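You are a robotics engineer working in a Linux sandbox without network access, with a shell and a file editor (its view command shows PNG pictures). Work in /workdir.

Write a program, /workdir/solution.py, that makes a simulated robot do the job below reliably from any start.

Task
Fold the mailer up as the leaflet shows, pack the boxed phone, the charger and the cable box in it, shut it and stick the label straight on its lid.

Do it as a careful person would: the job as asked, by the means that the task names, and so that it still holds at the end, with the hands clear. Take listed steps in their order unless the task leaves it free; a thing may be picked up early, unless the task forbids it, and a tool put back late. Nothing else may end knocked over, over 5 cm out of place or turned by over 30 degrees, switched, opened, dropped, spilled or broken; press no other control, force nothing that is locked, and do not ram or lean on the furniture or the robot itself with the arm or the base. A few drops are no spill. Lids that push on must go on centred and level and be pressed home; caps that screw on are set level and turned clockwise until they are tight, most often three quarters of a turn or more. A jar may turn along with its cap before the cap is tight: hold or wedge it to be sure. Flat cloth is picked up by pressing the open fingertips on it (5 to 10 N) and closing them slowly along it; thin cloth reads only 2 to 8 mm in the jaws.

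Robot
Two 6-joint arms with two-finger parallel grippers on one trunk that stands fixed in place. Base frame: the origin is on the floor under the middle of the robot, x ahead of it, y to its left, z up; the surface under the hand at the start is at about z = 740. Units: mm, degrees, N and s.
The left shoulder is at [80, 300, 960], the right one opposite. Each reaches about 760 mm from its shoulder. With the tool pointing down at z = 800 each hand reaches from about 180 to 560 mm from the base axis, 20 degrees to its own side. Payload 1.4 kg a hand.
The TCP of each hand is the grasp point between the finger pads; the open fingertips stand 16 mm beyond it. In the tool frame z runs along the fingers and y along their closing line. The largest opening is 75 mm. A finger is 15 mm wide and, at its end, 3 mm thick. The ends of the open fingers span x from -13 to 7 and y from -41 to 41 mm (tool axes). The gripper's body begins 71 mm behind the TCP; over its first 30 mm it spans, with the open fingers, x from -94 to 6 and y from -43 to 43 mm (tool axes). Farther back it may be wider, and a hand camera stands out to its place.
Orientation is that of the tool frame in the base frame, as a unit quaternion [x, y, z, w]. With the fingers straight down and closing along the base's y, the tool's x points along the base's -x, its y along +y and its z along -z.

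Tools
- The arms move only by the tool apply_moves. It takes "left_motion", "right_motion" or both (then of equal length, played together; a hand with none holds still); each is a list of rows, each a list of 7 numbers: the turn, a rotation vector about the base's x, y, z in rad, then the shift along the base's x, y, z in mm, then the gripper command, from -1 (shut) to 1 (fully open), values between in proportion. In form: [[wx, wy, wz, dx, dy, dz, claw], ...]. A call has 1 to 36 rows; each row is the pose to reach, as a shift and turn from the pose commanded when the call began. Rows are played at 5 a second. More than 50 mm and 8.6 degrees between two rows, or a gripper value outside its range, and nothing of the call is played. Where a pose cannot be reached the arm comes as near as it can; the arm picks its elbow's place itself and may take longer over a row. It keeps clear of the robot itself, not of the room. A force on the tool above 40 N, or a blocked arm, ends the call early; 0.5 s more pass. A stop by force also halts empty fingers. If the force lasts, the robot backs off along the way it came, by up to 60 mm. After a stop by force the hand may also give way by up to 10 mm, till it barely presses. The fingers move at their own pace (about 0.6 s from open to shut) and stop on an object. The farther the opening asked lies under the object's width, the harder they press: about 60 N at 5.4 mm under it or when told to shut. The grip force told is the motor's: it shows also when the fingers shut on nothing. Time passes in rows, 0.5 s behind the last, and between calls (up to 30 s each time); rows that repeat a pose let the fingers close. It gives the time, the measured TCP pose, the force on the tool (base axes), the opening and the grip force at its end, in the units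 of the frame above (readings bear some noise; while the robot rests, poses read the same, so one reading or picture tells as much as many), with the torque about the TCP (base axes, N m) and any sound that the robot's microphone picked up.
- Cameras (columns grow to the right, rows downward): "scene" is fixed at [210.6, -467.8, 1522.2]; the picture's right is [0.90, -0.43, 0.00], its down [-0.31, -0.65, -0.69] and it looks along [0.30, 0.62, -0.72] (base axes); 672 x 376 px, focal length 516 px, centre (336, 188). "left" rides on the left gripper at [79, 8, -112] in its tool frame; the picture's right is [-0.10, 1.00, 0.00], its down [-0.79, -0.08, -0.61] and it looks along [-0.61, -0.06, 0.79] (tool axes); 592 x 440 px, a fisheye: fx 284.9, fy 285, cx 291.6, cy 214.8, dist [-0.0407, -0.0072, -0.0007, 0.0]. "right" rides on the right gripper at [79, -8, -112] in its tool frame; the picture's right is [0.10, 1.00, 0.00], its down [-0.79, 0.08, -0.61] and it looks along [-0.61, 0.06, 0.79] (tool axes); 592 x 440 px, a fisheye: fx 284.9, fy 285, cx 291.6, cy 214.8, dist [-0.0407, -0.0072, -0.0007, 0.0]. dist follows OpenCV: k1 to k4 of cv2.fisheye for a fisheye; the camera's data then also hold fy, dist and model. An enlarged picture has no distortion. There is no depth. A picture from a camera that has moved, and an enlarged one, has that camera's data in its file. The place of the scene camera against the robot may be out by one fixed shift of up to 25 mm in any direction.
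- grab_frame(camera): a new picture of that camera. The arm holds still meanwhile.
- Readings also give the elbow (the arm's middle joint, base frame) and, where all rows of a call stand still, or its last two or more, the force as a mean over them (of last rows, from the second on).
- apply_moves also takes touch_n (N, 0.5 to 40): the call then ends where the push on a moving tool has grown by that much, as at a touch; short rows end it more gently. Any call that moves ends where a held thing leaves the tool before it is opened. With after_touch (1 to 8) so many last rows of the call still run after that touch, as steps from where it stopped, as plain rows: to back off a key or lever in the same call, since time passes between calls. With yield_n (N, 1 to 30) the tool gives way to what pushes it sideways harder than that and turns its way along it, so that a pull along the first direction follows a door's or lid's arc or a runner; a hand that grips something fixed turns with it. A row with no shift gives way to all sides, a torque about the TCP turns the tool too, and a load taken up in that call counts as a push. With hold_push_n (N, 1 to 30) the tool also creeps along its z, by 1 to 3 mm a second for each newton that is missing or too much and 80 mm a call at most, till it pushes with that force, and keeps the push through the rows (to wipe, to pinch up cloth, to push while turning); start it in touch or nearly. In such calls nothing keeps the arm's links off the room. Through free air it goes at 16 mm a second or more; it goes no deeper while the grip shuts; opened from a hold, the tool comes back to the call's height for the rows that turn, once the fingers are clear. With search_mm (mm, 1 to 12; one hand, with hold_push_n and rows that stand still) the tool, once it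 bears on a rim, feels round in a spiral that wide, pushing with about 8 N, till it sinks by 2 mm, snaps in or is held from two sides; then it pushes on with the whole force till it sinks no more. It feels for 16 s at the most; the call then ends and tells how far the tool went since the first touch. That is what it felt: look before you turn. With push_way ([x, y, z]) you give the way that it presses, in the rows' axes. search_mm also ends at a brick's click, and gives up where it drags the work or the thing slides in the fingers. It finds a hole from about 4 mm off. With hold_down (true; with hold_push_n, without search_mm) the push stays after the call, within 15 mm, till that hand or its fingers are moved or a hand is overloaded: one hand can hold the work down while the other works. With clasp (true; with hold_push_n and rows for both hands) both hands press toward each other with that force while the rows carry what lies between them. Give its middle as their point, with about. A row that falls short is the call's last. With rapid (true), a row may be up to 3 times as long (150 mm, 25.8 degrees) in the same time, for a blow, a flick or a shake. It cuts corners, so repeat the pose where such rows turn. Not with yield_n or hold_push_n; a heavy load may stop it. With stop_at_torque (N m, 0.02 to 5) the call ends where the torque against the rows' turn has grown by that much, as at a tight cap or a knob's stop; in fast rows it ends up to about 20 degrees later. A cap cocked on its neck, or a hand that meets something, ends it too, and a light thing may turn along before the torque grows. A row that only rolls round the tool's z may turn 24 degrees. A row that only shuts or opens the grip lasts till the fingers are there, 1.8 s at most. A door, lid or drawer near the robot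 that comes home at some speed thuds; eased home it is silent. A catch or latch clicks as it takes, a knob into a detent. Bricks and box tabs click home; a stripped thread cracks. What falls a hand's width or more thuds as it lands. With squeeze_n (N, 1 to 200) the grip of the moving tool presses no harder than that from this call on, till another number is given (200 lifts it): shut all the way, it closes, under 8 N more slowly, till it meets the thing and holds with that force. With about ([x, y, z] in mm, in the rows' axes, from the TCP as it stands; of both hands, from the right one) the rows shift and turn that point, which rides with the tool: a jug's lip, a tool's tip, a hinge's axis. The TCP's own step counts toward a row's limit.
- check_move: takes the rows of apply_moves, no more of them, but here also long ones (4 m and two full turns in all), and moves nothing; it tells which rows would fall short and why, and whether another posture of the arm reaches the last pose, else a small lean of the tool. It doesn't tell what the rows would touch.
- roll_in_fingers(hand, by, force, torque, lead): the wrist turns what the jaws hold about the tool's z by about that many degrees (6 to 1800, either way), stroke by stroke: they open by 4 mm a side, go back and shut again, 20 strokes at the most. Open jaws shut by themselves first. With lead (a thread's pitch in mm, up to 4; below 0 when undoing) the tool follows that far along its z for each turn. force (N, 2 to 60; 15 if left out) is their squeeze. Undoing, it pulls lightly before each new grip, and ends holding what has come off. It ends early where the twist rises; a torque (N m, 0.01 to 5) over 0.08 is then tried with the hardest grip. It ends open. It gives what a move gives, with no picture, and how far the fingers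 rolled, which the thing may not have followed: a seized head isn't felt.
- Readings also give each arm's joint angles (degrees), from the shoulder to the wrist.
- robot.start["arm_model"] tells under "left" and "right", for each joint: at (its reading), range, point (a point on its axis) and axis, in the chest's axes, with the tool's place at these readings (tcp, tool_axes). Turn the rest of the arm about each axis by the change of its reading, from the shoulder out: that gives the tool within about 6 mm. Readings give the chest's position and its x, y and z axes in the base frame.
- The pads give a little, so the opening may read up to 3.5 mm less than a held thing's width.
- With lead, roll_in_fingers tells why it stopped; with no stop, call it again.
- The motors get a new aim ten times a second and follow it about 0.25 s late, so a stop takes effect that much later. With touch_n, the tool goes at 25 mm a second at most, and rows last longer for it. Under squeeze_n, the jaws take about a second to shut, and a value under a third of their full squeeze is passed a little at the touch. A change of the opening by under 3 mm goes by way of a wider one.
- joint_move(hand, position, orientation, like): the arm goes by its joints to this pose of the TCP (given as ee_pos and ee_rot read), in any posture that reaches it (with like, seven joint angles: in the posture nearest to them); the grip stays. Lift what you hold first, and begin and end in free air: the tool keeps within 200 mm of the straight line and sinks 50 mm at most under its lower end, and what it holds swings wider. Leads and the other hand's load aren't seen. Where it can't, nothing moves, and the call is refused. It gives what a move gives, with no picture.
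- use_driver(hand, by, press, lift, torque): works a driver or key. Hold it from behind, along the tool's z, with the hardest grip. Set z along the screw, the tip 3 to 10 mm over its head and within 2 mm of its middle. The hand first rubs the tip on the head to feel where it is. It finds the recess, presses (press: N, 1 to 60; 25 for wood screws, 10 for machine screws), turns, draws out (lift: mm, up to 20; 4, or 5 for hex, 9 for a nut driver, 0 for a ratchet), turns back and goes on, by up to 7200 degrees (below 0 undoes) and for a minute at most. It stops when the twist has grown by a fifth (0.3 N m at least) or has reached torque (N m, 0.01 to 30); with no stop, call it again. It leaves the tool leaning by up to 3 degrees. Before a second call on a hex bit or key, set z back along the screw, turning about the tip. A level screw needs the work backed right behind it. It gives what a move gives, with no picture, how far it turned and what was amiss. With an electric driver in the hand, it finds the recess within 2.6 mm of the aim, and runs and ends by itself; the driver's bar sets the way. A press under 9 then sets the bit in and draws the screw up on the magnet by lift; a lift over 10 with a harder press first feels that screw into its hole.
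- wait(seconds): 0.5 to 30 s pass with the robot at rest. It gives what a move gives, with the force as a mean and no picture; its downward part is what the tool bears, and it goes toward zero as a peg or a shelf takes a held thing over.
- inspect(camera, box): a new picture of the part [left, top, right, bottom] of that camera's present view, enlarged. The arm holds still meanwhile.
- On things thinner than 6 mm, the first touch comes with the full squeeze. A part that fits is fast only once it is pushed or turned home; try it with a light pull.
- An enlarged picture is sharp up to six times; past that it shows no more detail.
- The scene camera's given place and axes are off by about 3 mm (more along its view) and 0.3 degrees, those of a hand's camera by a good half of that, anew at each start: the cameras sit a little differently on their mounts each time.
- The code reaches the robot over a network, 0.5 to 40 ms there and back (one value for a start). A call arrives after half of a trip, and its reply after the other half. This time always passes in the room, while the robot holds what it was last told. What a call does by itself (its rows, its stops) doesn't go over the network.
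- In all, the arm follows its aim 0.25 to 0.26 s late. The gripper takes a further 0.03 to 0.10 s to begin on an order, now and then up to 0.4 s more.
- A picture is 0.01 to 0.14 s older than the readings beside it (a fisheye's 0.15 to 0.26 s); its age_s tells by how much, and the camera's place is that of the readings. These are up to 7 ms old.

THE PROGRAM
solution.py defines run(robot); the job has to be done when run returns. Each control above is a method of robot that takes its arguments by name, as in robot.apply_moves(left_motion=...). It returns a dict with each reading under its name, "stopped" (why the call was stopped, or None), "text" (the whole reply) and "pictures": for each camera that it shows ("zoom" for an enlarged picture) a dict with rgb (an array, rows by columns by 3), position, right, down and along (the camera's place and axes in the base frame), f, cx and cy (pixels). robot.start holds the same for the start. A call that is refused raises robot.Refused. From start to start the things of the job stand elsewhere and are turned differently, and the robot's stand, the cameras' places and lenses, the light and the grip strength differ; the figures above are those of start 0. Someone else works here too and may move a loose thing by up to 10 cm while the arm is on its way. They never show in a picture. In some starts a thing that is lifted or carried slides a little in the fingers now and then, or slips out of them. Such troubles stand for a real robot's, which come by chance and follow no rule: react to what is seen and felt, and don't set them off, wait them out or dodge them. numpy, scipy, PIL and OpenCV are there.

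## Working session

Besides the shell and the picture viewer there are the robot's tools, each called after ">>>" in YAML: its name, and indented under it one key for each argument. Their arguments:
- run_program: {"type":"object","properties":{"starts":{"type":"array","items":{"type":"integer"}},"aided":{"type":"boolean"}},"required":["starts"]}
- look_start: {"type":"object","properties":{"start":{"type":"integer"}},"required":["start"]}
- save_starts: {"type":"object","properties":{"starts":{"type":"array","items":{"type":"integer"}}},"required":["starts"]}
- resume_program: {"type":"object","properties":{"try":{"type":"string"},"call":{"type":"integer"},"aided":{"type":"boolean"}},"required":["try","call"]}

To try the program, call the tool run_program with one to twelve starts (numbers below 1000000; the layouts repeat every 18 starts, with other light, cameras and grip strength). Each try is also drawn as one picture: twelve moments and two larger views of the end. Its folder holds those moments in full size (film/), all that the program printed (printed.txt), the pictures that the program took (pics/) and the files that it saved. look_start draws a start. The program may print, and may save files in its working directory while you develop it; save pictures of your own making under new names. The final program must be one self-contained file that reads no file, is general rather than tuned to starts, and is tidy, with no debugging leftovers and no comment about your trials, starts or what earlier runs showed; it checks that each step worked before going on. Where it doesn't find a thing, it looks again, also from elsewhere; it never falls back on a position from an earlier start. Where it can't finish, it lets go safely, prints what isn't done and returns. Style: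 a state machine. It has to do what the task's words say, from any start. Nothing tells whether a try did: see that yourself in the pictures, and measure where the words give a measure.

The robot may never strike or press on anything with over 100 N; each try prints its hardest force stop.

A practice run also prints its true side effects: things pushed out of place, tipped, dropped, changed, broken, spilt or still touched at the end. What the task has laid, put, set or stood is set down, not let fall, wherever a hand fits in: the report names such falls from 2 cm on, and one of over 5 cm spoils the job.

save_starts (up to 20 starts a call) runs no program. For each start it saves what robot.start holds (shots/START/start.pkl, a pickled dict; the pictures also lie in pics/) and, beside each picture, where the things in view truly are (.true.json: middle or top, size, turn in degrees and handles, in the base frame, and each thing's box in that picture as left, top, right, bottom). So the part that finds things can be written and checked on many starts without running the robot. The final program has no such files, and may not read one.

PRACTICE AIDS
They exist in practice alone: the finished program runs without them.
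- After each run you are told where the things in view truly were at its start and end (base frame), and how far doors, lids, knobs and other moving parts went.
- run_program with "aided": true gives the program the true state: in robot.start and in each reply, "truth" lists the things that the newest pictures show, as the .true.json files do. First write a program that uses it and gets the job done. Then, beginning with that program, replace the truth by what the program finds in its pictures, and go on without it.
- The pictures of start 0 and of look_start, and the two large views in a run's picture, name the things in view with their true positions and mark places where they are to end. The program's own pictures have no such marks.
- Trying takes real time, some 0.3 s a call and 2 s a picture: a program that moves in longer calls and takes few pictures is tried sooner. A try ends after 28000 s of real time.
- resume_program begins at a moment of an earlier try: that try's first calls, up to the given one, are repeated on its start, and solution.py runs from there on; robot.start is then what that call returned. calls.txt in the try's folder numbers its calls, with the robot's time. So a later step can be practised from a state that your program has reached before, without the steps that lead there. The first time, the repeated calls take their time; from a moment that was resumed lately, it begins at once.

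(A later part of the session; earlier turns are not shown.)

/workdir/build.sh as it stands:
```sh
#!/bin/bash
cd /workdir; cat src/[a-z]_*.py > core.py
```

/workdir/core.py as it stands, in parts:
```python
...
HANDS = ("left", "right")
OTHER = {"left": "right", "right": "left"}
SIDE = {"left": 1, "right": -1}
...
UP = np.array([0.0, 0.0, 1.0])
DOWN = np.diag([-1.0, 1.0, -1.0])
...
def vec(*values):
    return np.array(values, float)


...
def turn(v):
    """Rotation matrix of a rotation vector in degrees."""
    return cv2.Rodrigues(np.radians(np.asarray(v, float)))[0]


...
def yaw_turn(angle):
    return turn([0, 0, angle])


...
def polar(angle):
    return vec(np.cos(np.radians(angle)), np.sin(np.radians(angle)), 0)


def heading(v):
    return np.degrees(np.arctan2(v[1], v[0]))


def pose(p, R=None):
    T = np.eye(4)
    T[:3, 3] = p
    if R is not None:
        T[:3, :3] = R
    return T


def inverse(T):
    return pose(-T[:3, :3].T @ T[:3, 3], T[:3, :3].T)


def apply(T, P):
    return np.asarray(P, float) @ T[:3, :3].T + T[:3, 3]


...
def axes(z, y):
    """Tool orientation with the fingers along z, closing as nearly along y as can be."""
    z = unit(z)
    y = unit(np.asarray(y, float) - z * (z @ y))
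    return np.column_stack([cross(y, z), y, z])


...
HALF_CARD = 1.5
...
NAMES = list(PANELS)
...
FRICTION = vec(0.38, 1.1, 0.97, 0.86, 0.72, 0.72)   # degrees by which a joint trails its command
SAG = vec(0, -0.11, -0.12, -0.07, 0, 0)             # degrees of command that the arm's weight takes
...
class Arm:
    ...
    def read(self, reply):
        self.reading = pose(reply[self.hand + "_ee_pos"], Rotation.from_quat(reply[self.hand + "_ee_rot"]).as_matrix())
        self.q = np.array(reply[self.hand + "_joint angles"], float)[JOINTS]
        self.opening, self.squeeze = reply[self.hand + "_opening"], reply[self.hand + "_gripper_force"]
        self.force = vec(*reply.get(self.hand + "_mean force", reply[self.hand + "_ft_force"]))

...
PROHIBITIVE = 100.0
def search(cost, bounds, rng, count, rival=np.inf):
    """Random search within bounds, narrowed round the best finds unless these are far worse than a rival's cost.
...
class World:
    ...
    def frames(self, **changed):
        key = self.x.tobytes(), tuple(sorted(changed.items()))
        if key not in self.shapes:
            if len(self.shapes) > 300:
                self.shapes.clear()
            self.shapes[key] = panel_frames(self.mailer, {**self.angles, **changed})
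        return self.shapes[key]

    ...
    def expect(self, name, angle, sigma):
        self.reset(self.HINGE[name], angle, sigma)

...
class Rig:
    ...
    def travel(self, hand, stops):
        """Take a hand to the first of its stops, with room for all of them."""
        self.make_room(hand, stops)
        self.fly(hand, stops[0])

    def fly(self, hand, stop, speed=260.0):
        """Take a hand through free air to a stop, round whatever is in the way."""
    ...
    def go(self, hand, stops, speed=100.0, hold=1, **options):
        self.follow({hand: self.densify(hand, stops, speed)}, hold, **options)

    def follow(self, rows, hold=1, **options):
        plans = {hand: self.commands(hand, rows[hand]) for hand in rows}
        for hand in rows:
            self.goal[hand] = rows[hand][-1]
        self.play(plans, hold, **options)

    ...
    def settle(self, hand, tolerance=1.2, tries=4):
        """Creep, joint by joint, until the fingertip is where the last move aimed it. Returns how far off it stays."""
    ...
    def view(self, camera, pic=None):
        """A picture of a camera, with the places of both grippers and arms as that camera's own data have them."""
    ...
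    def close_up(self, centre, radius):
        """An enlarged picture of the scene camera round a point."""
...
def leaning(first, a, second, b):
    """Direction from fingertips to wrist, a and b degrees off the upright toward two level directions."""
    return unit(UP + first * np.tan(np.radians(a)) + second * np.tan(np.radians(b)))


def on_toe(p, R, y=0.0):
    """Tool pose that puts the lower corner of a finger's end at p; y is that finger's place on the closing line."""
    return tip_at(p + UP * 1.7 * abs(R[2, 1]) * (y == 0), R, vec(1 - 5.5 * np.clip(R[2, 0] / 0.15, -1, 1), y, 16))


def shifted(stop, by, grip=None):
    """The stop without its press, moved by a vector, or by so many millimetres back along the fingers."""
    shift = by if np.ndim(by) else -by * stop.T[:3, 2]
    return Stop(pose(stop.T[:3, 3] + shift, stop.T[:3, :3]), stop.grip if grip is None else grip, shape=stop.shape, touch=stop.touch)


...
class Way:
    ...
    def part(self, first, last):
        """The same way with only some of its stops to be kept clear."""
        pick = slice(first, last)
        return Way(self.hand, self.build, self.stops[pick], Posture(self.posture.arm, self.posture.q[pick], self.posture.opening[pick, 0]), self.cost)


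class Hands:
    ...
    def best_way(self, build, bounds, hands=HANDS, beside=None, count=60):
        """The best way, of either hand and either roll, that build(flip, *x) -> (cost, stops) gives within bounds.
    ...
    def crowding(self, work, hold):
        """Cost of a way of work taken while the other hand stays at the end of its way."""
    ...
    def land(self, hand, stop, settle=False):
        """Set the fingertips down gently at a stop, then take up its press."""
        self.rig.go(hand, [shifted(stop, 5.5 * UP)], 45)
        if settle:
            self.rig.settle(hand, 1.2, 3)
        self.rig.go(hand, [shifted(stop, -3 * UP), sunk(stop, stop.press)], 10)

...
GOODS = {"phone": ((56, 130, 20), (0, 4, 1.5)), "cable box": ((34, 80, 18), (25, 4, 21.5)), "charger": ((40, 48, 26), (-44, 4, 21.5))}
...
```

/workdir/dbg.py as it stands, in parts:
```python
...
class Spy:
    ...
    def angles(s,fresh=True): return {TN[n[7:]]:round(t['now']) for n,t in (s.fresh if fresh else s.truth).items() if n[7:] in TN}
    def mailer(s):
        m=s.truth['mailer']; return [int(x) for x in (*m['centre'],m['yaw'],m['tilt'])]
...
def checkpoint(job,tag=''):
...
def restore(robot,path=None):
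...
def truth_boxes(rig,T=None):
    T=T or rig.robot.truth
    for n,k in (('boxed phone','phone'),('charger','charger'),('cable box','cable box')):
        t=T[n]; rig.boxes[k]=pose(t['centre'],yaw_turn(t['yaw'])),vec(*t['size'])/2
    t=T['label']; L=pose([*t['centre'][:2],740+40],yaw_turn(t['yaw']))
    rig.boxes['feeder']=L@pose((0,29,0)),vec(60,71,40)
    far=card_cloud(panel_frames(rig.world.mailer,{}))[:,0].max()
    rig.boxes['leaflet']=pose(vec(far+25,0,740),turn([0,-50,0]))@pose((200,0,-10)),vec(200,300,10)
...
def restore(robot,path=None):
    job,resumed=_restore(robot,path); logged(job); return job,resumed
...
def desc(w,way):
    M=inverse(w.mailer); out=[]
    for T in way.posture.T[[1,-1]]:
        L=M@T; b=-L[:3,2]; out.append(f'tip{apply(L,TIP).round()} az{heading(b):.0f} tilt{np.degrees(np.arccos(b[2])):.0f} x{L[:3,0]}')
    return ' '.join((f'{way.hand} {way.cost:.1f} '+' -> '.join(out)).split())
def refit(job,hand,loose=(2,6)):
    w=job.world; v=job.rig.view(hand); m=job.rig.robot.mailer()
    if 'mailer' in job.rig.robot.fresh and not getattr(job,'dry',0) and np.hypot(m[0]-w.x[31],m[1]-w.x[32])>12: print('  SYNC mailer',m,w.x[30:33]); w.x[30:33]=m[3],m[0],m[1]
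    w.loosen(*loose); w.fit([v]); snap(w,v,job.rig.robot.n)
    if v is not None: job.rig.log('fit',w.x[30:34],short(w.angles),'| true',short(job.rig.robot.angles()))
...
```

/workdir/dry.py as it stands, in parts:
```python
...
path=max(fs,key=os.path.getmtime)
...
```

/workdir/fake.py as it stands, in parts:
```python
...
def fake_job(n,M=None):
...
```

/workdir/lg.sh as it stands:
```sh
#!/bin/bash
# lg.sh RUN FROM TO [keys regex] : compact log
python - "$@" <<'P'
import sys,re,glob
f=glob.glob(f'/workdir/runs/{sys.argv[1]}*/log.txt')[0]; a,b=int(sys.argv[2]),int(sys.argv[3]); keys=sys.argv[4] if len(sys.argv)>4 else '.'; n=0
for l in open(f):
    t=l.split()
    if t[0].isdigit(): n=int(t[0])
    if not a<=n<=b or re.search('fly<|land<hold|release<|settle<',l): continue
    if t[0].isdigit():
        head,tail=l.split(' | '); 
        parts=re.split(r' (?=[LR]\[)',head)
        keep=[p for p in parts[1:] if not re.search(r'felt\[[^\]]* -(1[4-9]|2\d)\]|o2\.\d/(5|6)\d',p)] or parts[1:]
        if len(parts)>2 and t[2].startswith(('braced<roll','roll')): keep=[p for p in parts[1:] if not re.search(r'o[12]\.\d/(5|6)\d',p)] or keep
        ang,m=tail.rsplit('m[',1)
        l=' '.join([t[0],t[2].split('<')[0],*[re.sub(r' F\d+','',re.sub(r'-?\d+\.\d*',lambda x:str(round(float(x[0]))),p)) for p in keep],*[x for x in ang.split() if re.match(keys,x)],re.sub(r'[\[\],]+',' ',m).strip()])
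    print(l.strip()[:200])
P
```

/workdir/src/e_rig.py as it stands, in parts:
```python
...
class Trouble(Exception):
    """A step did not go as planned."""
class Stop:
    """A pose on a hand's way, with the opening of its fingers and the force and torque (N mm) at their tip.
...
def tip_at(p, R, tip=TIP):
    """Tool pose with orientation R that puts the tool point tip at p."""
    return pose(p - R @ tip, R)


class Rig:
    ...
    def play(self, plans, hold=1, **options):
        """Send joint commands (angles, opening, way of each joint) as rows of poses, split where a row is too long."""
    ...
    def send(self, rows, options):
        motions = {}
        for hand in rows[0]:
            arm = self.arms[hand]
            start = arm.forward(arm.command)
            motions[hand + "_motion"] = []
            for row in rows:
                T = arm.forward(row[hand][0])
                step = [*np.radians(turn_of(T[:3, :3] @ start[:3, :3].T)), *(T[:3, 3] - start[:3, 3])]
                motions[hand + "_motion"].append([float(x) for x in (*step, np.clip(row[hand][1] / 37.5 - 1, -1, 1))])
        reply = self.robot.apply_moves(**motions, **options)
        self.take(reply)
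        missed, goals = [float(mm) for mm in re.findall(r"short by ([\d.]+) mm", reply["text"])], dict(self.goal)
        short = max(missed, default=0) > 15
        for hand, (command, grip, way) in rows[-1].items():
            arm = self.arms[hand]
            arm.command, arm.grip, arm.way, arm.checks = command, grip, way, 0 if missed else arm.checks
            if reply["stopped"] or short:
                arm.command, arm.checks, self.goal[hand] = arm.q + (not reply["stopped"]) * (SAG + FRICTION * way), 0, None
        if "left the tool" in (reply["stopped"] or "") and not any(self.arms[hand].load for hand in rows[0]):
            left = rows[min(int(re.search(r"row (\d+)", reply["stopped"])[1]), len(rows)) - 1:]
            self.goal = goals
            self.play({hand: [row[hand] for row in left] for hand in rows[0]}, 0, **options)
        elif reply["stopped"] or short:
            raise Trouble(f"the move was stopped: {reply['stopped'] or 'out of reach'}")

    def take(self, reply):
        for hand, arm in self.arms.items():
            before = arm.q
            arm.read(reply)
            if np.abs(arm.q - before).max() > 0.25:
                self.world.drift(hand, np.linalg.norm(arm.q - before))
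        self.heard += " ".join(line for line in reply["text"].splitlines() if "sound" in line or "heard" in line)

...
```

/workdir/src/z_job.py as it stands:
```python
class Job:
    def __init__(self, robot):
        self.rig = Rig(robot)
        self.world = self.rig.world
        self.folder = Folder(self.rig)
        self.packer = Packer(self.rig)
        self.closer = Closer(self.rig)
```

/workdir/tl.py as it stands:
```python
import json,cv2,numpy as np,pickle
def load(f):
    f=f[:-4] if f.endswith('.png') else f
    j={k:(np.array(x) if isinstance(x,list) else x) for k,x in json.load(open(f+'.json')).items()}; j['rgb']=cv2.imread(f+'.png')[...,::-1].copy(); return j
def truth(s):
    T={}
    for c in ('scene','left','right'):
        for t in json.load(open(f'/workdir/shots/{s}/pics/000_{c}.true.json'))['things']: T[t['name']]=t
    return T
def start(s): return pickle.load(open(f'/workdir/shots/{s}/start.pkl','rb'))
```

>>> resume_program:
  try: "078_start10"
  call: 383
  aided: true

```text
start 10: the program ran to its end; ended at 772 s after 17 calls; force stops 0; side effects: none; picture: runs/080_start10/film.png
truly, at the start (base frame, mm): mailer middle [359.0, -2.0, 741.0], turned -91.0 degrees; boxed phone middle [293.0, 288.0, 750.0], turned -84.0 degrees; mailer inside top [363.0, -2.0, 743.0], turned -91.0 degrees; charger middle [450.0, 286.0, 753.0], turned 91.0 degrees; cable box middle [505.0, 185.0, 749.0], turned 11.0 degrees; label middle [465.0, -295.0, 815.0], turned -103.0 degrees; mailer right outer wall middle [357.0, -128.0, 741.0], turned to -0.0 degrees (shut 90.0, open 0.0); mailer left inner wall middle [363.0, 190.0, 741.0], turned to 0.0 degrees (shut 90.0, open 0.0); mailer right front ear middle [272.0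, -118.0, 741.0], turned to -0.0 degrees (shut 90.0, open 0.0); mailer right wall top middle [357.0, -160.0, 741.0], turned to 0.0 degrees (shut 90.0, open 0.0); mailer left wall top middle [362.0, 157.0, 741.0], turned to 0.0 degrees (shut 90.0, open 0.0); mailer front wall middle [273.0, 0.0, 741.0], turned to 0.0 degrees (shut 90.0, open 0.0); mailer right inner wall middle [356.0, -193.0, 741.0], turned to 0.0 degrees (shut 90.0, open 0.0); mailer left outer wall middle [362.0, 124.0, 741.0], turned to -0.0 degrees (shut 90.0, open 0.0); mailer left front ear middle [276.0, 118.0, 741.0], turned to -0.0 degrees (shut 90.0, open 0.0); mailer right back ear middle [443.0, -121.0, 741.0], turned to 0.0 degrees (shut 90.0, open 0.0)
truly, at the end (base frame, mm): mailer middle [392.0, -12.0, 741.0], turned -87.0 degrees; charger middle [476.0, 319.0, 753.0], turned 99.0 degrees; label middle [465.0, -295.0, 815.0], turned -103.0 degrees; label feeder middle [505.0, -304.0, 777.0], turned -103.0 degrees; mailer lid middle [392.0, -12.0, 798.0], turned to 90.8 degrees (shut 90.0, open 0.0); mailer left wall top middle [387.0, 81.0, 801.0], turned to 82.6 degrees (shut 90.0, open 0.0); mailer left lid wing middle [387.0, 73.0, 777.0], turned to 89.0 degrees (shut 90.0, open 0.0); mailer left inner wall middle [387.0, 77.0, 772.0], turned to 96.7 degrees (shut 90.0, open 0.0); mailer left outer wall middle [387.0, 84.0, 771.0], turned to 89.6 degrees (shut 90.0, open 0.0); mailer right wall top middle [398.0, -105.0, 801.0], turned to 80.3 degrees (shut 90.0, open 0.0); air blower middle [257.0, -448.0, 797.0], turned -90.0 degrees; yellow cloth middle [389.0, -497.0, 760.0], its own corners [[459.0, -534.0, 749.0], [385.0, -497.0, 741.0], [330.0, -509.0, 757.0], [365.0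, -438.0, 752.0]], 19% lying open; mailer right inner wall middle [397.0, -101.0, 773.0], turned to 98.9 degrees (shut 90.0, open 0.0); mailer right outer wall middle [398.0, -108.0, 771.0], turned to 89.6 degrees (shut 90.0, open 0.0); mailer tuck flap middle [337.0, -15.0, 770.0], turned to 88.7 degrees (shut 90.0, open 0.0); mailer front wall middle [333.0, -15.0, 771.0], turned to 86.8 degrees (shut 90.0, open 0.0)
truly, parts that move: mailer right outer wall turns from 90 (shut) to 0 (open) degrees: -0 at the start, -0 to 89.6 on the way, 89.6 at the end; mailer left inner wall turns from 90 (shut) to 0 (open) degrees: 0 at the start, 0 to 96.7 on the way, 96.7 at the end; mailer right front ear turns from 90 (shut) to 0 (open) degrees: -0 at the start, -0 to 89.5 on the way, 89.5 at the end; mailer right wall top turns from 90 (shut) to 0 (open) degrees: 0 at the start, 0 to 80.3 on the way, 80.3 at the end; mailer left wall top turns from 90 (shut) to 0 (open) degrees: 0 at the start, 0 to 82.7 on the way, 82.6 at the end; mailer front wall turns from 90 (shut) to 0 (open) degrees: 0 at the start, 0 to 86.9 on the way, 86.8 at the end; mailer right inner wall turns from 90 (shut) to 0 (open) degrees: 0 at the start, 0 to 99 on the way, 98.9 at the end; mailer left outer wall turns from 90 (shut) to 0 (open) degrees: -0 at the start, -0 to 89.6 on the way, 89.6 at the end
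0.5 left 4 trail [ -12.1   -2.8   97.     7.9  130.6 -108.2] from force [ -4.8 -10.1  -6.7 -11.3 -23.4   3.1]
0.5 right 0 trail [  2.9 -34.7   8.2  -9.7  28.5   4.8] from force [-2.2 -7.8 -5.   4.6 15.8 -5. ]
2 left 4 trail [ -12.1   -2.8   97.     6.9  131.6 -108.2] from force [ -4.8  -9.9  -6.2  -8.  -23.    3.9]
2 right 0 trail [  2.9 -34.7   9.2  -9.7  28.5   5.8] from force [-2.4 -7.9 -4.7  7.3 15.7 -4.1]
['stopped', 'text', 'clock', 'left_ee_pos', 'left_ee_rot', 'left_ft_force', 'left_mean force', 'left_torque', 'left_opening', 'left_gripper_force', 'left_joint angles', 'left_elbow', 'right_ee_pos', 'right_ee_rot', 'right_ft_force', 'right_mean force', 'right_torque', 'right_opening', 'right_gripper_force', 'right_joint angles', 'right_elbow', 'chest position', 'chest axes', 'truth', 'pictures']
right 0.19786494574298374
0.5 left 4 trail [ -12.1   -1.8   98.     6.9  131.6 -108.2] from force [ -4.3  -8.9  -5.1  -3.8 -21.9   4.3]
0.5 right 1 trail [ -3.8 -11.   -9.7   8.6   7.2   5.2] from force [-0.6 -0.2  9.9 79.6  2.   1.7]
2 left 4 trail [ -12.1   -1.8   98.     6.9  131.6 -108.2] from force [ -3.5  -8.8  -4.8  -1.8 -25.    4.1]
2 right 1 trail [ -3.8 -11.   -9.7   8.6   7.2   5.2] from force [-0.5 -0.2  9.5 76.5  3.   1.3]
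right 0.47052704107394816
0.5 left 4 trail [ -11.1   -0.8   99.     6.9  131.6 -108.2] from force [ -2.9  -8.   -4.    1.5 -26.3   4.6]
0.5 right 2 trail [  1.3  -7.7   6.1 -10.3   5.4   3.1] from force [ 1.3  2.  12.9 55.5 -0.9  4. ]
2 left 4 trail [ -11.1   -0.8   99.     6.9  131.6 -108.2] from force [ -2.7  -8.   -3.9   2.2 -24.5   5.5]
2 right 2 trail [  0.3  -7.7   6.1 -10.3   5.4   3.1] from force [ 1.5  1.8 11.7 49.5 -1.6  4.1]
right 0.7292587505684187
0.5 left 4 trail [ -11.1   -0.8  100.     6.9  131.6 -108.2] from force [ -1.2  -8.2  -3.6   3.7 -26.3   3.4]
0.5 right 3 trail [ 2.5  8.   4.9 -4.3 -7.9 -6.5] from force [ 3.3  9.2  8.8 37.  -8.1 -0.7]
2 left 4 trail [ -11.1    0.2  100.     6.9  131.6 -108.2] from force [ -1.8  -6.7  -2.7   4.3 -23.2   2.9]
2 right 3 trail [ 2.5  8.   4.9 -4.3 -7.9 -6.5] from force [  3.9   9.    8.3  36.1 -11.8   1.1]
```

```bash
cd /workdir && tail -3 runs/078_start10/log.txt | cut -c1-200; head -3 runs/080_start10/log.txt | cut -c1-200; ls runs/080_start10/pics; python - <<'E'
import cv2,glob,numpy as np
fs=sorted(glob.glob('/workdir/runs/080_start10/pics/*zoom*.png')); print(fs)
ims=[cv2.resize(cv2.imread(f),(640,476)) for f in fs]
fs=sorted(glob.glob('/workdir/runs/080_start10/pics/*right.png')); ims.append(cv2.resize(cv2.imread(fs[-1]),(640,476)))
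cv2.imwrite('/workdir/tmp.png',np.vstack([np.hstack(ims[:2]),np.hstack(ims[2:4])]))
E
```

```text
378 t741 tuck<do_tuck L[-2.6 62.5 2.4] e[-0.4 1.3 5. ] felt[1 1 -19] F2 R[15.8 -65.1 64.8] e[0.8 -4.2 -9.6] felt[0 2 4] F3 o59.6/0 | back=91 front=87 flap=89 lid=91 beL=90 feR=90 topR=80 wingR=91 inne
379 t742 tuck<do_tuck L[-2.6 62.4 2.4] e[-0.5 1.2 5. ] felt[1 1 -19] F2 R[20.8 -62.8 120.5] e[-0.8 -1.9 -8.6] felt[0 1 5] F4 o59.6/0 | back=91 lid=91 beL=90 wingL=89 innerL=97 front=87 flap=89 outerL=
380 t745 release<do_tuck L[-12.4 97.4 141.7] e[43.8 26.2 92.9] felt[-3 0 -16] F4 | lid=91 front=87 flap=89 topR=80 feR=90 wingR=91 back=91 innerR=99 outerR=90 topL=83 m[392, -12][-87, 0]
386 t755 fly<travel R[265.3 3.3 130.3] e[0.8 3. -5.1] felt[2 -2 0] F6 o59.6/0 | back=91 lid=91 topL=83 wingL=89 innerL=97 outerL=90 topR=80 wingR=91 innerR=99 outerR=90 m[392, -12][-87, 0]
391 t761 fly<travel R[254.9 -36.9 101.6] e[-1.6 -8.2 -3.9] felt[1 4 -4] F6 o59.6/0 | back=91 lid=91 topL=83 wingL=89 innerL=97 topR=80 outerL=90 feR=90 outerR=90 m[392, -12][-87, 0]
396 t769 fly<travel R[311.9 -18.5 79.8] e[-0.8 -5.5 -5.6] felt[0 -1 1] F4 o59.6/0 | lid=91 topL=83 wingL=89 innerL=97 outerL=90 topR=80 wingR=91 innerR=99 m[392, -12][-87, 0]
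449_right.json
449_right.png
453_zoom.json
453_zoom.png
455_right.json
455_right.png
458_zoom.json
458_zoom.png
460_right.json
460_right.png
463_zoom.json
463_zoom.png
['/workdir/runs/080_start10/pics/453_zoom.png', '/workdir/runs/080_start10/pics/458_zoom.png', '/workdir/runs/080_start10/pics/463_zoom.png']
```

View /workdir/tmp.png

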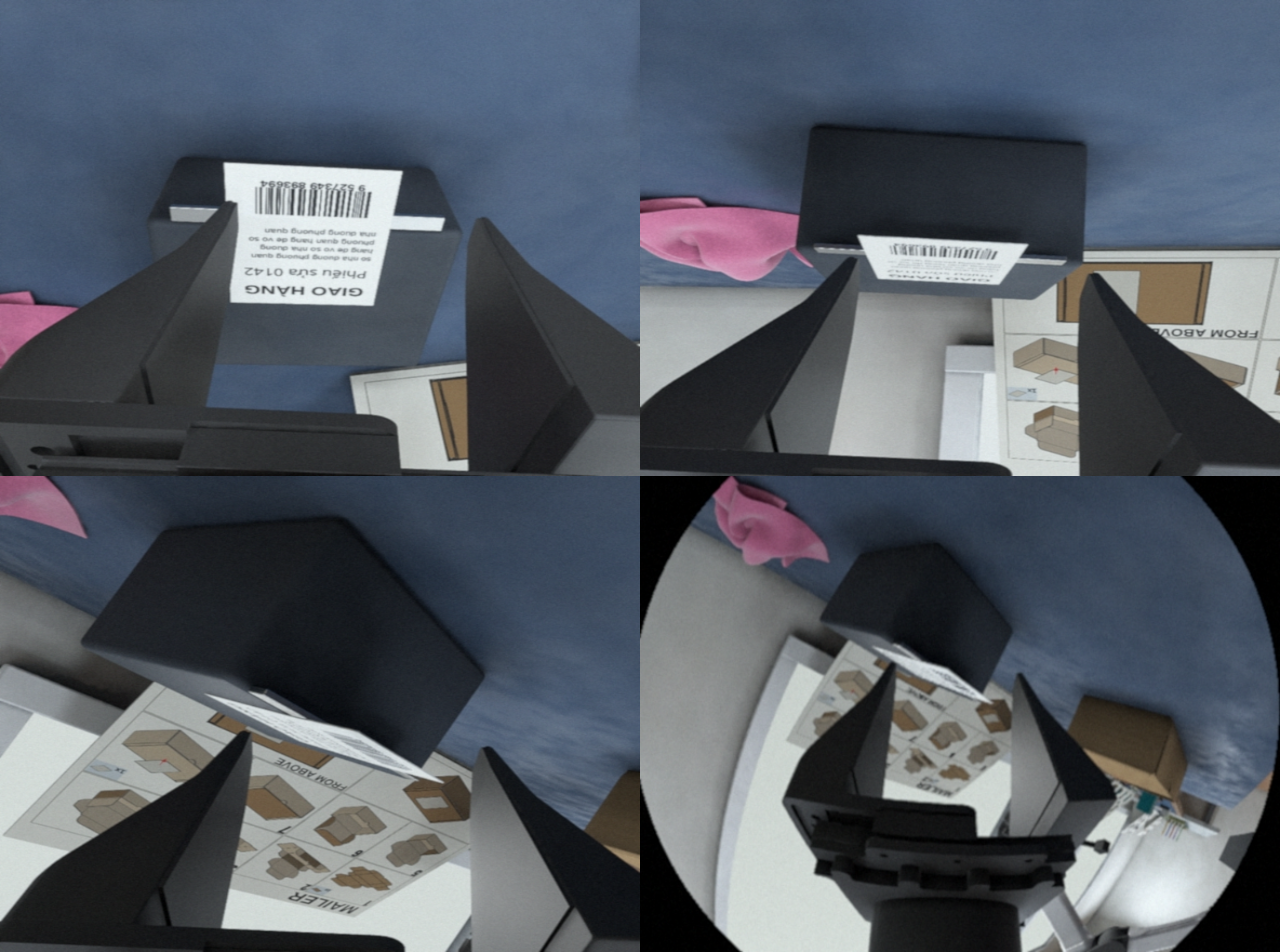

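```bash
cd /workdir
python - <<'E'
p='src/e_rig.py'; s=open(p).read()
a=s.index('        missed, goals = '); b=s.index('    def take(self')
s=s[:a]+'''        missed, goals = [float(mm) for mm in re.findall(r"short by ([\\d.]+) mm", reply["text"])], dict(self.goal)
        short = max(missed, default=0) > 15
        for hand, (command, grip, way) in rows[-1].items():
            arm = self.arms[hand]
            arm.command, arm.grip, arm.way, arm.checks = command, grip, way, 0 if missed else arm.checks
            if short:
                arm.command, self.goal[hand] = arm.q + SAG + FRICTION * way, None
        if reply["stopped"]:                        # which makes both arms forget their commands
            self.take(self.robot.wait(seconds=0.5))
            kept = {hand: [(arm.command, arm.grip, arm.way)] for hand, arm in self.arms.items() if hand in self.busy}
            for hand, arm in self.arms.items():
                arm.command, arm.checks, self.goal[hand] = arm.q.copy(), 0, None
            if "left the tool" in reply["stopped"] and not any(self.arms[hand].load for hand in rows[0]):
                left = rows[min(int(re.search(r"row (\\d+)", reply["stopped"])[1]), len(rows)) - 1:]
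                self.goal = {hand: goals[hand] if hand in kept or hand in rows[0] else None for hand in HANDS}
                return self.play(kept | {hand: [row[hand] for row in left] for hand in rows[0]}, 0, **options)
        if reply["stopped"] or short:
            raise Trouble(f"the move was stopped: {reply['stopped'] or 'out of reach'}")

'''+s[b:]
open(p,'w').write(s)
E
cat > src/j_label.py <<'E'

# ---------------------------------------------------------------- the label

LABEL = vec(30, 42, 0)                              # half size
LABEL_PLACE = 20.0                                  # its middle on the lid, along u


class Labeller(Hands):
    """The handgrips that take the label from its feeder and stick it on."""

    DEPTH = 13.0

    def on_label(self, L, flip, slant, bend, shift=(0, 0, 0), grip=0, touch=()):
        """The stop that pinches the near end of a label at L, bent up by an angle, with the fingers slanted across it."""
        B = L[:3, :3] @ turn((-bend, 0, 0))
        tip = vec(-8 * np.sin(np.radians(slant)), self.DEPTH - LABEL[1], 0) + shift
        return Stop(tip_at(apply(L, tip), B @ axes(polar(90 - slant), flip * UP)), grip, touch=touch)

    def place(self, end):
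        """Where the label is to lie, its near end toward the front (end 1) or the back."""
        lid = apply(inverse(self.world.mailer), apply(self.world.frames()["lid"], (0, 172, -HALF_CARD)))
        return self.world.mailer @ pose(vec(LABEL_PLACE, 1, lid[2]), yaw_turn(90 - 90 * end))

    def laying_way(self, hand, flip, slant):
        def build(end, bend):
            P, sine = self.place(end), np.sin(np.radians(bend))
            first = vec(0, 71 * (1 - np.cos(np.radians(bend + 5))), 71 * sine + 6)
            steps = [first + 25 * UP, first, first * (0, 0.35, 0.55), vec(0, 0.5, 4 + 6 * sine)]
            stops = [self.on_label(P, flip, slant, bend, shift, touch=("lid", "flap")) for shift in steps]
            return ((bend - 15) / 14) ** 2, stops + [shifted(stops[-1], 50, 20)]
        return self.best_way(build, [(8, 55)], [hand], count=8)

    def taking_way(self, hands=HANDS):
        """A way to peel the label off its feeder, with a grip that also serves to lay it on the lid."""
        laying = {}

        def build(flip, slant, bend):
            L, slant = self.rig.boxes["label"][0], 15 * round(slant / 15)
            steps = [(bend, (0, 0, 0)), (max(bend, 35), (0, 8, 20)), (max(bend, 45), (0, 24, 55)), (max(bend, 40), (0, 20, 85))]
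            shut, *peeled = [self.on_label(L, flip, slant, *step, touch=("label", "feeder")) for step in steps]
            shut.key = flip, slant
            return (slant / 60) ** 2 + ((bend - 20) / 25) ** 2, [shifted(shut, 45, 32), shifted(shut, 0, 32), shut] + peeled

        def beside(way):
            key = way.hand, *way.stops[2].key
            if way.cost < PROHIBITIVE and key not in laying:
                laying[key] = self.laying_way(*key)
            return laying[key].cost if key in laying else PROHIBITIVE
        way = self.best_way(build, [(-80, 80), (0, 55)], hands, beside, 30)
        return way, laying.get((way.hand, *way.stops[2].key))
E
cat src/z_job.py; cat dry.py; sed -i 's/        self.closer = Closer(self.rig)/&\n        self.labeller = Labeller(self.rig)/' src/z_job.py; ./build.sh; cat fake.py | head -50
```

```text
class Job:
    def __init__(self, robot):
        self.rig = Rig(robot)
        self.world = self.rig.world
        self.folder = Folder(self.rig)
        self.packer = Packer(self.rig)
        self.closer = Closer(self.rig)
"""dry run of solution.py from a checkpoint, kinematics only:  python dry.py RUN CALL"""
import sys,re,collections
from fake import *
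import dbg
run,call=sys.argv[1],int(sys.argv[2])
t=float([l for l in open(f'runs/{run}/calls.txt') if l.split()[0]==str(call)][0].split()[1])
mt=1e12
fs=[f for f in glob.glob('ck/*.pkl') if abs(float(os.path.basename(f).split('_')[0])-t)<0.06 and os.path.getmtime(f)<mt+5]
path=max(fs,key=os.path.getmtime)
class R:
    Refused=Exception; start={'clock':1}
    def __getattr__(s,k): return lambda **kw: {'text':'','stopped':None}
real=dbg.restore
def restore(robot):
    job,_=real(R(),path); rig=job.rig; job.dry=1
    def send(rows,options):
        for h,(c,g,way) in rows[-1].items():
            a=rig.arms[h]; a.command,a.grip,a.way,a.opening,a.squeeze=c,g,way,g,10
            a.q=(a.solve(rig.goal[h].T)-rig.world.offset(h)+LASH*way) if rig.goal[h] else c-SAG-FRICTION*way; a.reading=a.forward(a.q)
        P=[Posture(a,np.array([r[h][0] if h in r else a.command for r in rows]),0) for h,a in rig.arms.items()]; g=P[0].from_arm(P[1]).min()
        if g<12: print('   dry: arms',round(g),[f.name for f in __import__('traceback').extract_stack()[-7:-2]])
    rig.send=send; rig.take=lambda r:None; rig.view=lambda *a,**k:None; rig.close_up=rig.view; rig.settle=lambda *a,**k:0; rig.felt=lambda h:rig.goal[h].press
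    rig.world.fit=lambda *a,**k:(np.ones(len(NAMES))*20,np.ones(len(NAMES))*20)
    rig.robot.fresh=collections.defaultdict(lambda:{'now':0},rig.robot.truth); rig.robot.note=lambda r:None
    return job,True
dbg.restore=restore; dbg.checkpoint=lambda *a:None; dbg.report=lambda job,tag,*a,**k:(print(tag),collections.defaultdict(lambda:20))[1]
import runpy; runpy.run_path('solution.py')['run'](None); print('dry ok',time.process_time())
from dbg import *
import tl
class Fake:
    class Refused(Exception): pass
    def __init__(s,n): s.start=tl.start(n)
def fake_job(n,M=None):
    job=Job(Spy(Fake(n))); rig=job.rig; T=tl.truth(n); m=T['mailer']; rig.world.x[30:33]=[m['yaw'],*m['centre'][:2]]
    truth_boxes(rig,T)
    if M is not None: rig.world.x[30:33]=M
    def send(rows,options):
        rig.rows=getattr(rig,'rows',0)+len(rows)+2.5
        for h,(c,g,way) in rows[-1].items():
            a=rig.arms[h]; a.command,a.grip,a.way,a.opening=c,g,way,g; a.q=c-SAG-FRICTION*way; a.reading=a.forward(a.q)
    rig.send=send
    return job
def desc(w,way):
    M=inverse(w.mailer); out=[]
    for T in way.posture.T[[1,-1]]:
        L=M@T; b=-L[:3,2]; out.append(f'tip{apply(L,TIP)} az{heading(b):.0f} tilt{np.degrees(np.arccos(b[2])):.0f} x{L[:3,0]}')
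    return f'{way.hand} {way.cost:.1f} '+' -> '.join(out)
```

```bash
cd /workdir && echo "        self.labeller = Labeller(self.rig)" >> src/z_job.py; cat src/z_job.py | tail -3; python - <<'E'
p='src/z_job.py'; L=open(p).read().splitlines()
while L[-1]==L[-2]: L.pop()
open(p,'w').write('\n'.join(L)+'\n')
p='dbg.py'; s=open(p).read()
s=s.replace("    rig.boxes['feeder']=L@pose((0,29,0)),vec(60,71,40)","    rig.boxes['feeder']=L@pose((0,41,-2.5)),vec(60,59,37.5); rig.boxes['label']=L@pose((0,0,35)),vec(30,42,1)")
open(p,'w').write(s)
E
./build.sh; cat > t_label.py <<'E'
from fake import *
SHUT={n:90 for n in NAMES if n!='base'}
for n in range(18):
    job=fake_job(n,(-90,385,0)); w=job.world; rig=job.rig
    for k,v in SHUT.items(): w.expect(k,v,1)
    for g in GOODS: del rig.boxes[g]
    del rig.boxes['leaflet']
    t=time.process_time(); way,lay=job.labeller.taking_way(); L=rig.boxes['label'][0]
    print(n,L[:2,3],round(heading(L[:3,1])),way.hand,round(way.cost,1),way.stops[2].key,'tilt',round(np.degrees(np.arccos(-way.stops[2].T[2,2]))),'| lay',lay and (round(lay.cost,1),lay.stops[-2].T[:3,2].round(2)*10),round(time.process_time()-t,1))
E
python t_label.py
```

```text
        self.closer = Closer(self.rig)
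        self.labeller = Labeller(self.rig)
        self.labeller = Labeller(self.rig)
0 [ 472. -153.] -27 left 0.1 (1, 0) tilt 62 | lay (np.float64(3.1), array([ 7.7, -0. , -6.3])) 0.8
1 [ 448. -365.] -15 right 0.1 (-1, 15) tilt 68 | lay (np.float64(3.3), array([ 7.4, -2.6, -6.3])) 0.6
2 [ 375. -202.] 23 right 1.6 (-1, 15) tilt 42 | lay (np.float64(3.3), array([ 7.4, -2.6, -6.2])) 0.4
3 [ 305. -404.] 19 right 1.8 (1, -30) tilt 47 | lay (np.float64(6.4), array([ 6.5,  5. , -5.7])) 0.2
4 [ 356. -353.] 32 right 0.9 (1, -30) tilt 65 | lay (np.float64(6.4), array([ 6.5,  5. , -5.7])) 0.2
5 [ 353. -408.] -25 right 1.1 (-1, 15) tilt 47 | lay (np.float64(3.3), array([ 7.3, -2.6, -6.3])) 0.7
6 [ 394. -283.] -19 left 0.5 (1, 30) tilt 63 | lay (np.float64(3.2), array([ 6.6, -5. , -5.6])) 0.7
7 [ 510. -187.] -28 left 0.0 (1, 0) tilt 70 | lay (np.float64(3.1), array([ 7.7, -0. , -6.4])) 0.9
8 [ 496. -229.] 3 right 0.1 (-1, 0) tilt 61 | lay (np.float64(3.1), array([ 7.8, -0. , -6.3])) 0.8
9 [ 255. -258.] 9 right 215.0 (1, -60) tilt 66 | lay None 0.1
10 [ 465. -295.] -13 right 0.1 (-1, 15) tilt 71 | lay (np.float64(3.3), array([ 7.4, -2.6, -6.2])) 0.7
11 [ 493. -227.] 17 right 0.3 (-1, -15) tilt 59 | lay (np.float64(3.0), array([ 7.5,  2.6, -6.1])) 0.7
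12 [ 227. -164.] -28 left 220.3 (-1, 60) tilt 69 | lay None 0.1
13 [ 449. -421.] -12 right 0.8 (-1, -15) tilt 52 | lay (np.float64(3.0), array([ 7.5,  2.6, -6.1])) 0.6
14 [ 224. -308.] -29 right 211.5 (-1, 45) tilt 56 | lay None 0.1
15 [ 393. -336.] 12 right 2.2 (-1, 0) tilt 37 | lay (np.float64(3.2), array([ 7.6, -0. , -6.5])) 0.6
16 [ 566. -164.] 4 right 0.1 (-1, -15) tilt 64 | lay (np.float64(3.0), array([ 7.5,  2.6, -6.1])) 0.8
17 [ 430. -373.] -7 right 0.8 (-1, 15) tilt 50 | lay (np.float64(3.3), array([ 7.4, -2.6, -6.2])) 0.7
```

```bash
cd /workdir && cat >> src/j_label.py <<'E'

    def take(self, way):
        rig, hand, arm = self.rig, way.hand, self.rig.arms[way.hand]
        ready, round_it, shut, *peeled = way.build()
        rig.go(hand, [round_it], 50)
        rig.settle(hand, 1.5, 2)
        rig.follow({hand: [shut]}, 5, squeeze_n=200)
        rig.go(hand, peeled, 25)
        del rig.boxes["label"]

    def pressing_way(self, places, hands, beside=None, grip=0):
        """A way to press fingertips on the label at places in its own frame."""
        def build(flip, a, b, roll):
            P = self.place(1)
            R = axes(-leaning(P[:3, 0], a, P[:3, 1], b), flip * P[:3, :3] @ polar(roll))
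            stops = []
            for place in places:
                down = Stop(on_toe(apply(P, (*place, 0)), R), grip, -6 * UP, touch=("lid", "flap", "wingL", "wingR"))
                stops += [shifted(down, 12 * UP), down, shifted(down, 12 * UP)]
            return (a * a + b * b) / 1600, [shifted(stops[0], 50)] + stops
        return self.best_way(build, [(-45, 45), (-20, 20), (-90, 90)], hands, beside, 40)
E
cat > solution.py <<'E'
import sys; sys.path.insert(0,'/workdir')
from dbg import *
def lab(job,tag,cam=None):
    rig=job.rig; r=rig.robot; w=job.world
    if getattr(job,'dry',0): return
    if cam: rig.view(cam)
    else: rig.close_up(vec(*r.truth['label']['centre']),70)
    t=r.fresh.get('label'); print(tag,r.n,t and {k:t[k] for k in ('centre','yaw','tilt','foot_top_z','size')},t and apply(inverse(w.mailer),t['centre']),r.mailer(),r.angles().get('lid'))
def run(robot):
    job,resumed=restore(robot); rig=job.rig; w=rig.world; f=job.labeller; robot=rig.robot
    w.x[30:33]=-87,392,-12
    for h,a in rig.arms.items(): a.command=a.q+SAG; a.checks=0; rig.goal[h]=None
    keep=dict(rig.boxes); truth_boxes(rig); rig.boxes={k:v for k,v in rig.boxes.items() if k in('crossbar','feeder','label')}; rig.boxes['leaflet']=keep['leaflet']
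    for k in range(2):
        for h in HANDS: rig.fly(h,Stop(pose((330+30*k,(220-30*k)*SIDE[h],930-30*k),DOWN),0))
    way,lay=f.taking_way(); h=way.hand; o=OTHER[h]; print(desc(w,way),'\n',desc(w,lay))
    rig.travel(h,way.stops); lab(job,'ready',h); f.take(way); lab(job,'taken')
    press=f.pressing_way([(0,25)],[o],lambda way:f.crowding(way,lay.part(0,4))); print(desc(w,press),f.crowding(press,lay.part(0,4)))
    rig.fly(h,lay.stops[0]); rig.busy.add(h); rig.fly(o,shifted(press.stops[0],40)); refit(job,o,(1,3)); lab(job,'over',o); checkpoint(job,'over')
    for s in lay.build()[1:4]: rig.go(h,[s],20); lab(job,'lower',o)
    st=press.build(); rig.go(o,[st[1]],80); f.land(o,st[2]); lab(job,'pressed')
    s=lay.build(); rig.follow({h:[shifted(s[3],0,8)]},4); lab(job,'opened'); rig.go(h,[shifted(s[3],25,10)],10); lab(job,'drawn'); rig.go(h,[s[4]],40); lab(job,'away',h)
    rig.go(o,[st[3],st[0]],40); lab(job,'done',o); checkpoint(job,'laid')
E
./build.sh; python dry.py 078_start10 383 2>&1 | tail -5 | cut -c1-200
```

```text
right 0.3 tip[278. 30. 75.] az-106 tilt58 x[ 1. -0.3 -0. ] -> tip[284. 49. 160.] az-106 tilt50 x[ 1. -0.3 -0. ] 
 right 3.2 tip[ 20. -7. 110.] az-90 tilt50 x[ 1. 0. -0.] -> tip[ 20. -66. 99.] az-90 tilt50 x[ 1. 0. -0.]
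left 0.2 tip[25. 26. 72.] az176 tilt16 x[-1. 0. -0.3] -> tip[25. 26. 72.] az176 tilt16 x[-1. 0. -0.3] 0.01297192585741999
dry ok 2.217648432
```

>>> resume_program:
  try: "078_start10"
  call: 383
  aided: true

```text
start 10: the program ran to its end; ended at 801 s after 35 calls; force stops 0; side effects: none; picture: runs/081_start10/film.png
truly, at the start (base frame, mm): mailer middle [359.0, -2.0, 741.0], turned -91.0 degrees; boxed phone middle [293.0, 288.0, 750.0], turned -84.0 degrees; mailer inside top [363.0, -2.0, 743.0], turned -91.0 degrees; charger middle [450.0, 286.0, 753.0], turned 91.0 degrees; cable box middle [505.0, 185.0, 749.0], turned 11.0 degrees; label middle [465.0, -295.0, 815.0], turned -103.0 degrees; mailer right outer wall middle [357.0, -128.0, 741.0], turned to -0.0 degrees (shut 90.0, open 0.0); mailer left inner wall middle [363.0, 190.0, 741.0], turned to 0.0 degrees (shut 90.0, open 0.0); mailer right front ear middle [272.0, -118.0, 741.0], turned to -0.0 degrees (shut 90.0, open 0.0); mailer right wall top middle [357.0, -160.0, 741.0], turned to 0.0 degrees (shut 90.0, open 0.0); mailer left wall top middle [362.0, 157.0, 741.0], turned to 0.0 degrees (shut 90.0, open 0.0); mailer front wall middle [273.0, 0.0, 741.0], turned to 0.0 degrees (shut 90.0, open 0.0); mailer right inner wall middle [356.0, -193.0, 741.0], turned to 0.0 degrees (shut 90.0, open 0.0); mailer left outer wall middle [362.0, 124.0, 741.0], turned to -0.0 degrees (shut 90.0, open 0.0); mailer left front ear middle [276.0, 118.0, 741.0], turned to -0.0 degrees (shut 90.0, open 0.0); mailer right back ear middle [443.0, -121.0, 741.0], turned to 0.0 degrees (shut 90.0, open 0.0)
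truly, at the end (base frame, mm): mailer middle [392.0, -12.0, 741.0], turned -87.0 degrees; charger middle [476.0, 319.0, 753.0], turned 99.0 degrees; label middle [394.0, -44.0, 800.0], turned -89.0 degrees; mailer front wall middle [333.0, -15.0, 771.0], turned to 86.8 degrees (shut 90.0, open 0.0); mailer lid middle [392.0, -12.0, 798.0], turned to 91.1 degrees (shut 90.0, open 0.0); mailer tuck flap middle [337.0, -15.0, 770.0], turned to 88.5 degrees (shut 90.0, open 0.0); mailer back wall middle [449.0, -9.0, 771.0], turned to 91.3 degrees (shut 90.0, open 0.0); mailer right front ear middle [363.0, -107.0, 771.0], turned to 89.5 degrees (shut 90.0, open 0.0); mailer right wall top middle [396.0, -105.0, 801.0], turned to 80.3 degrees (shut 90.0, open 0.0); mailer right lid wing middle [396.0, -96.0, 776.0], turned to 91.1 degrees (shut 90.0, open 0.0); mailer right inner wall middle [396.0, -101.0, 773.0], turned to 98.9 degrees (shut 90.0, open 0.0); mailer left wall top middle [387.0, 81.0, 801.0], turned to 82.6 degrees (shut 90.0, open 0.0); mailer right outer wall middle [397.0, -108.0, 771.0], turned to 89.6 degrees (shut 90.0, open 0.0); mailer left lid wing middle [388.0, 73.0, 776.0], turned to 89.0 degrees (shut 90.0, open 0.0); mailer left inner wall middle [387.0, 77.0, 772.0], turned to 96.7 degrees (shut 90.0, open 0.0); mailer left front ear middle [353.0, 79.0, 771.0], turned to 89.5 degrees (shut 90.0, open 0.0)
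truly, parts that move: mailer right outer wall turns from 90 (shut) to 0 (open) degrees: -0 at the start, -0 to 89.6 on the way, 89.6 at the end; mailer left inner wall turns from 90 (shut) to 0 (open) degrees: 0 at the start, 0 to 96.7 on the way, 96.7 at the end; mailer right front ear turns from 90 (shut) to 0 (open) degrees: -0 at the start, -0 to 89.5 on the way, 89.5 at the end; mailer right wall top turns from 90 (shut) to 0 (open) degrees: 0 at the start, 0 to 80.3 on the way, 80.3 at the end; mailer left wall top turns from 90 (shut) to 0 (open) degrees: 0 at the start, 0 to 82.6 on the way, 82.6 at the end; mailer front wall turns from 90 (shut) to 0 (open) degrees: 0 at the start, 0 to 86.8 on the way, 86.8 at the end; mailer right inner wall turns from 90 (shut) to 0 (open) degrees: 0 at the start, 0 to 98.9 on the way, 98.9 at the end; mailer left outer wall turns from 90 (shut) to 0 (open) degrees: -0 at the start, -0 to 89.6 on the way, 89.6 at the end
right 0.3 tip[278. 30. 75.] az-106 tilt58 x[ 1. -0.3 -0. ] -> tip[284. 49. 160.] az-106 tilt50 x[ 1. -0.3 -0. ] 
 right 3.2 tip[ 20. -7. 110.] az-90 tilt50 x[ 1. 0. -0.] -> tip[ 20. -66. 99.] az-90 tilt50 x[ 1. 0. -0.]
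ready 389 {'centre': [465.0, -295.0, 815.0], 'yaw': -103.0, 'tilt': 0, 'foot_top_z': [814.0, 816.0], 'size': [60.0, 84.0, 0.0]} [286.4  58.1  75.5] [392, -12, 741, -87, 0] 91
taken 394 {'centre': [479.0, -299.0, 888.0], 'yaw': -103.0, 'tilt': 44, 'foot_top_z': [860.0, 917.0], 'size': [60.0, 84.0, 0.0]} [291.2  71.9 148.5] [392, -12, 741, -87, 0] 91
left 0.2 tip[25. 26. 72.] az176 tilt16 x[-1. 0. -0.3] -> tip[25. 26. 72.] az176 tilt16 x[-1. 0. -0.3] 0.012615158170426436
over 398 {'centre': [406.0, -36.0, 859.0], 'yaw': -88.0, 'tilt': 44, 'foot_top_z': [830.0, 889.0], 'size': [60.0, 84.0, 0.0]} [ 22.   13.6 119.5] [392, -12, 741, -87, 0] 91
== CK over call 399 t=779 cpu=2
lower 401 {'centre': [406.0, -40.0, 831.0], 'yaw': -88.0, 'tilt': 44, 'foot_top_z': [802.0, 861.0], 'size': [60.0, 84.0, 0.0]} [26.  13.5 91.5] [392, -12, 741, -87, 0] 91
lower 403 {'centre': [400.0, -43.0, 820.0], 'yaw': -89.0, 'tilt': 24, 'foot_top_z': [802.0, 838.0], 'size': [60.0, 84.0, 0.0]} [28.8  7.4 80.5] [392, -12, 741, -87, 0] 91
lower 405 {'centre': [397.0, -44.0, 810.0], 'yaw': -89.0, 'tilt': 3, 'foot_top_z': [800.0, 819.0], 'size': [60.0, 84.0, 0.0]} [29.7  4.3 70.5] [392, -12, 741, -87, 0] 91
pressed 409 {'centre': [397.0, -44.0, 808.0], 'yaw': -89.0, 'tilt': 2, 'foot_top_z': [799.0, 818.0], 'size': [60.0, 84.0, 0.0]} [29.7  4.3 68.5] [392, -12, 741, -87, 0] 91
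opened 411 {'centre': [395.0, -44.0, 807.0], 'yaw': -89.0, 'tilt': 2, 'foot_top_z': [799.0, 814.0], 'size': [60.0, 84.0, 0.0]} [29.6  2.3 67.5] [392, -12, 741, -87, 0] 91
drawn 413 {'centre': [394.0, -44.0, 800.0], 'yaw': -89.0, 'tilt': 2, 'foot_top_z': [798.0, 802.0], 'size': [60.0, 84.0, 0.0]} [29.6  1.3 60.5] [392, -12, 741, -87, 0] 91
away 415 {'centre': [394.0, -44.0, 800.0], 'yaw': -89.0, 'tilt': 2, 'foot_top_z': [798.0, 802.0], 'size': [60.0, 84.0, 0.0]} [29.6  1.3 60.5] [392, -12, 741, -87, 0] 91
done 417 {'centre': [394.0, -44.0, 800.0], 'yaw': -89.0, 'tilt': 2, 'foot_top_z': [798.0, 802.0], 'size': [60.0, 84.0, 0.0]} [29.6  1.3 60.5] [392, -12, 741, -87, 0] 91
== CK laid call 418 t=801 cpu=2
```

```bash
cd /workdir && cat > sheet.py <<'E'
"""sheet.py RUN [cols] [first] [count] : the run's own pictures on one sheet"""
import cv2,glob,sys,numpy as np
fs=sorted(glob.glob(f'/workdir/runs/{sys.argv[1]}*/pics/*.png')); cols=int(sys.argv[2]) if len(sys.argv)>2 else 4
a=int(sys.argv[3]) if len(sys.argv)>3 else 0; fs=fs[a:a+(int(sys.argv[4]) if len(sys.argv)>4 else 99)]
W=1280//cols; H=W*3//4; ims=[]
for f in fs:
    im=cv2.imread(f)
    if im.shape[1]==592 and 'zoom' not in f: im=im[30:330,96:496]
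    elif im.shape[1]>1.5*im.shape[0]: h=im.shape[0]; c=im.shape[1]//2; im=im[:,c-h*2//3:c+h*2//3]
    im=cv2.resize(im,(W,H),interpolation=cv2.INTER_AREA); cv2.putText(im,f.split('/')[-1][:-4],(3,14),0,.45,(0,255,255)); ims.append(im)
while len(ims)%cols: ims.append(ims[0]*0)
cv2.imwrite('/workdir/tmp.png',np.vstack([np.hstack(ims[k:k+cols]) for k in range(0,len(ims),cols)]))
E
python sheet.py 081 4; ./lg.sh 081 388 430 'lid' | cut -c1-150
```

```text
390 R[277.8 R[278 33 77 ] e[-1 3 2] felt[0 -1 0] o32/0 lid=91 392  -12 -87  0
391 settle R[278 30 75] e[0 0 -1] felt[0 -1 0] o32/0 lid=91 392  -12 -87  0
392 R[276.7 R[277 36 80] e[-2 6 5] felt[0 -1 0] lid=91 392  -12 -87  0
393 R[284.3 R[284 51 163 ] e[0 2 3] felt[0 -1 0] lid=91 392  -12 -87  0
395 fly R[17 -6 137] e[-3 1 2] felt[0 0 0] lid=91 392  -12 -87  0
396 fly L[-1 24 159] e[-1 -4 0] felt[0 0 0] lid=91 392  -12 -87  0
fit [-87.9 391.6 -14.5 738. ] front=86 back=91 lid=92 flap=89 feR=90 beR=90 wingR=91 outerR=90 topR=80 innerR=99 feL=90 beL=90 wingL=89 outerL=90 topL
400 R[20.4 R[20 -7 109] e[0 0 0] felt[0 0 0] lid=91 392  -12 -87  0
402 R[21.4 R[21 -21 87] e[1 0 1] felt[0 0 0] lid=91 392  -12 -87  0
404 R[22.1 R[22 -25 67] e[2 2 2] felt[0 -2 1] lid=91 392  -12 -87  0
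406 L[25.8 L[26 27 73] e[1 1 2] felt[0 0 0] lid=91 392  -12 -87  0
407 land L[26 28 68] e[0 2 4] felt[0 0 -1] lid=91 392  -12 -87  0
408 land L[26 28 60] e[1 2 4] felt[0 0 -7] lid=91 392  -12 -87  0
410 L[26. L[26 28 60] e[1 2 4] felt[0 0 -7] R[19 -26 68] e[-1 2 2] felt[0 0 0] o8/0 lid=91 392  -12 -87  0
412 L[26. L[26 28 60] e[1 2 4] felt[0 0 -7] R[22 -46 80 ] e[2 0 -2] felt[0 -1 1] o8/0 lid=91 392  -12 -87  0
414 L[26. L[26 28 60] e[1 2 4] felt[0 0 -7] R[21 -65 97] e[1 1 0] felt[0 -2 1] o20/0 lid=91 392  -12 -87  0
416 L[11.1 L[11 26 115] e[0 -1 -4] felt[0 0 1] lid=91 392  -12 -87  0
```

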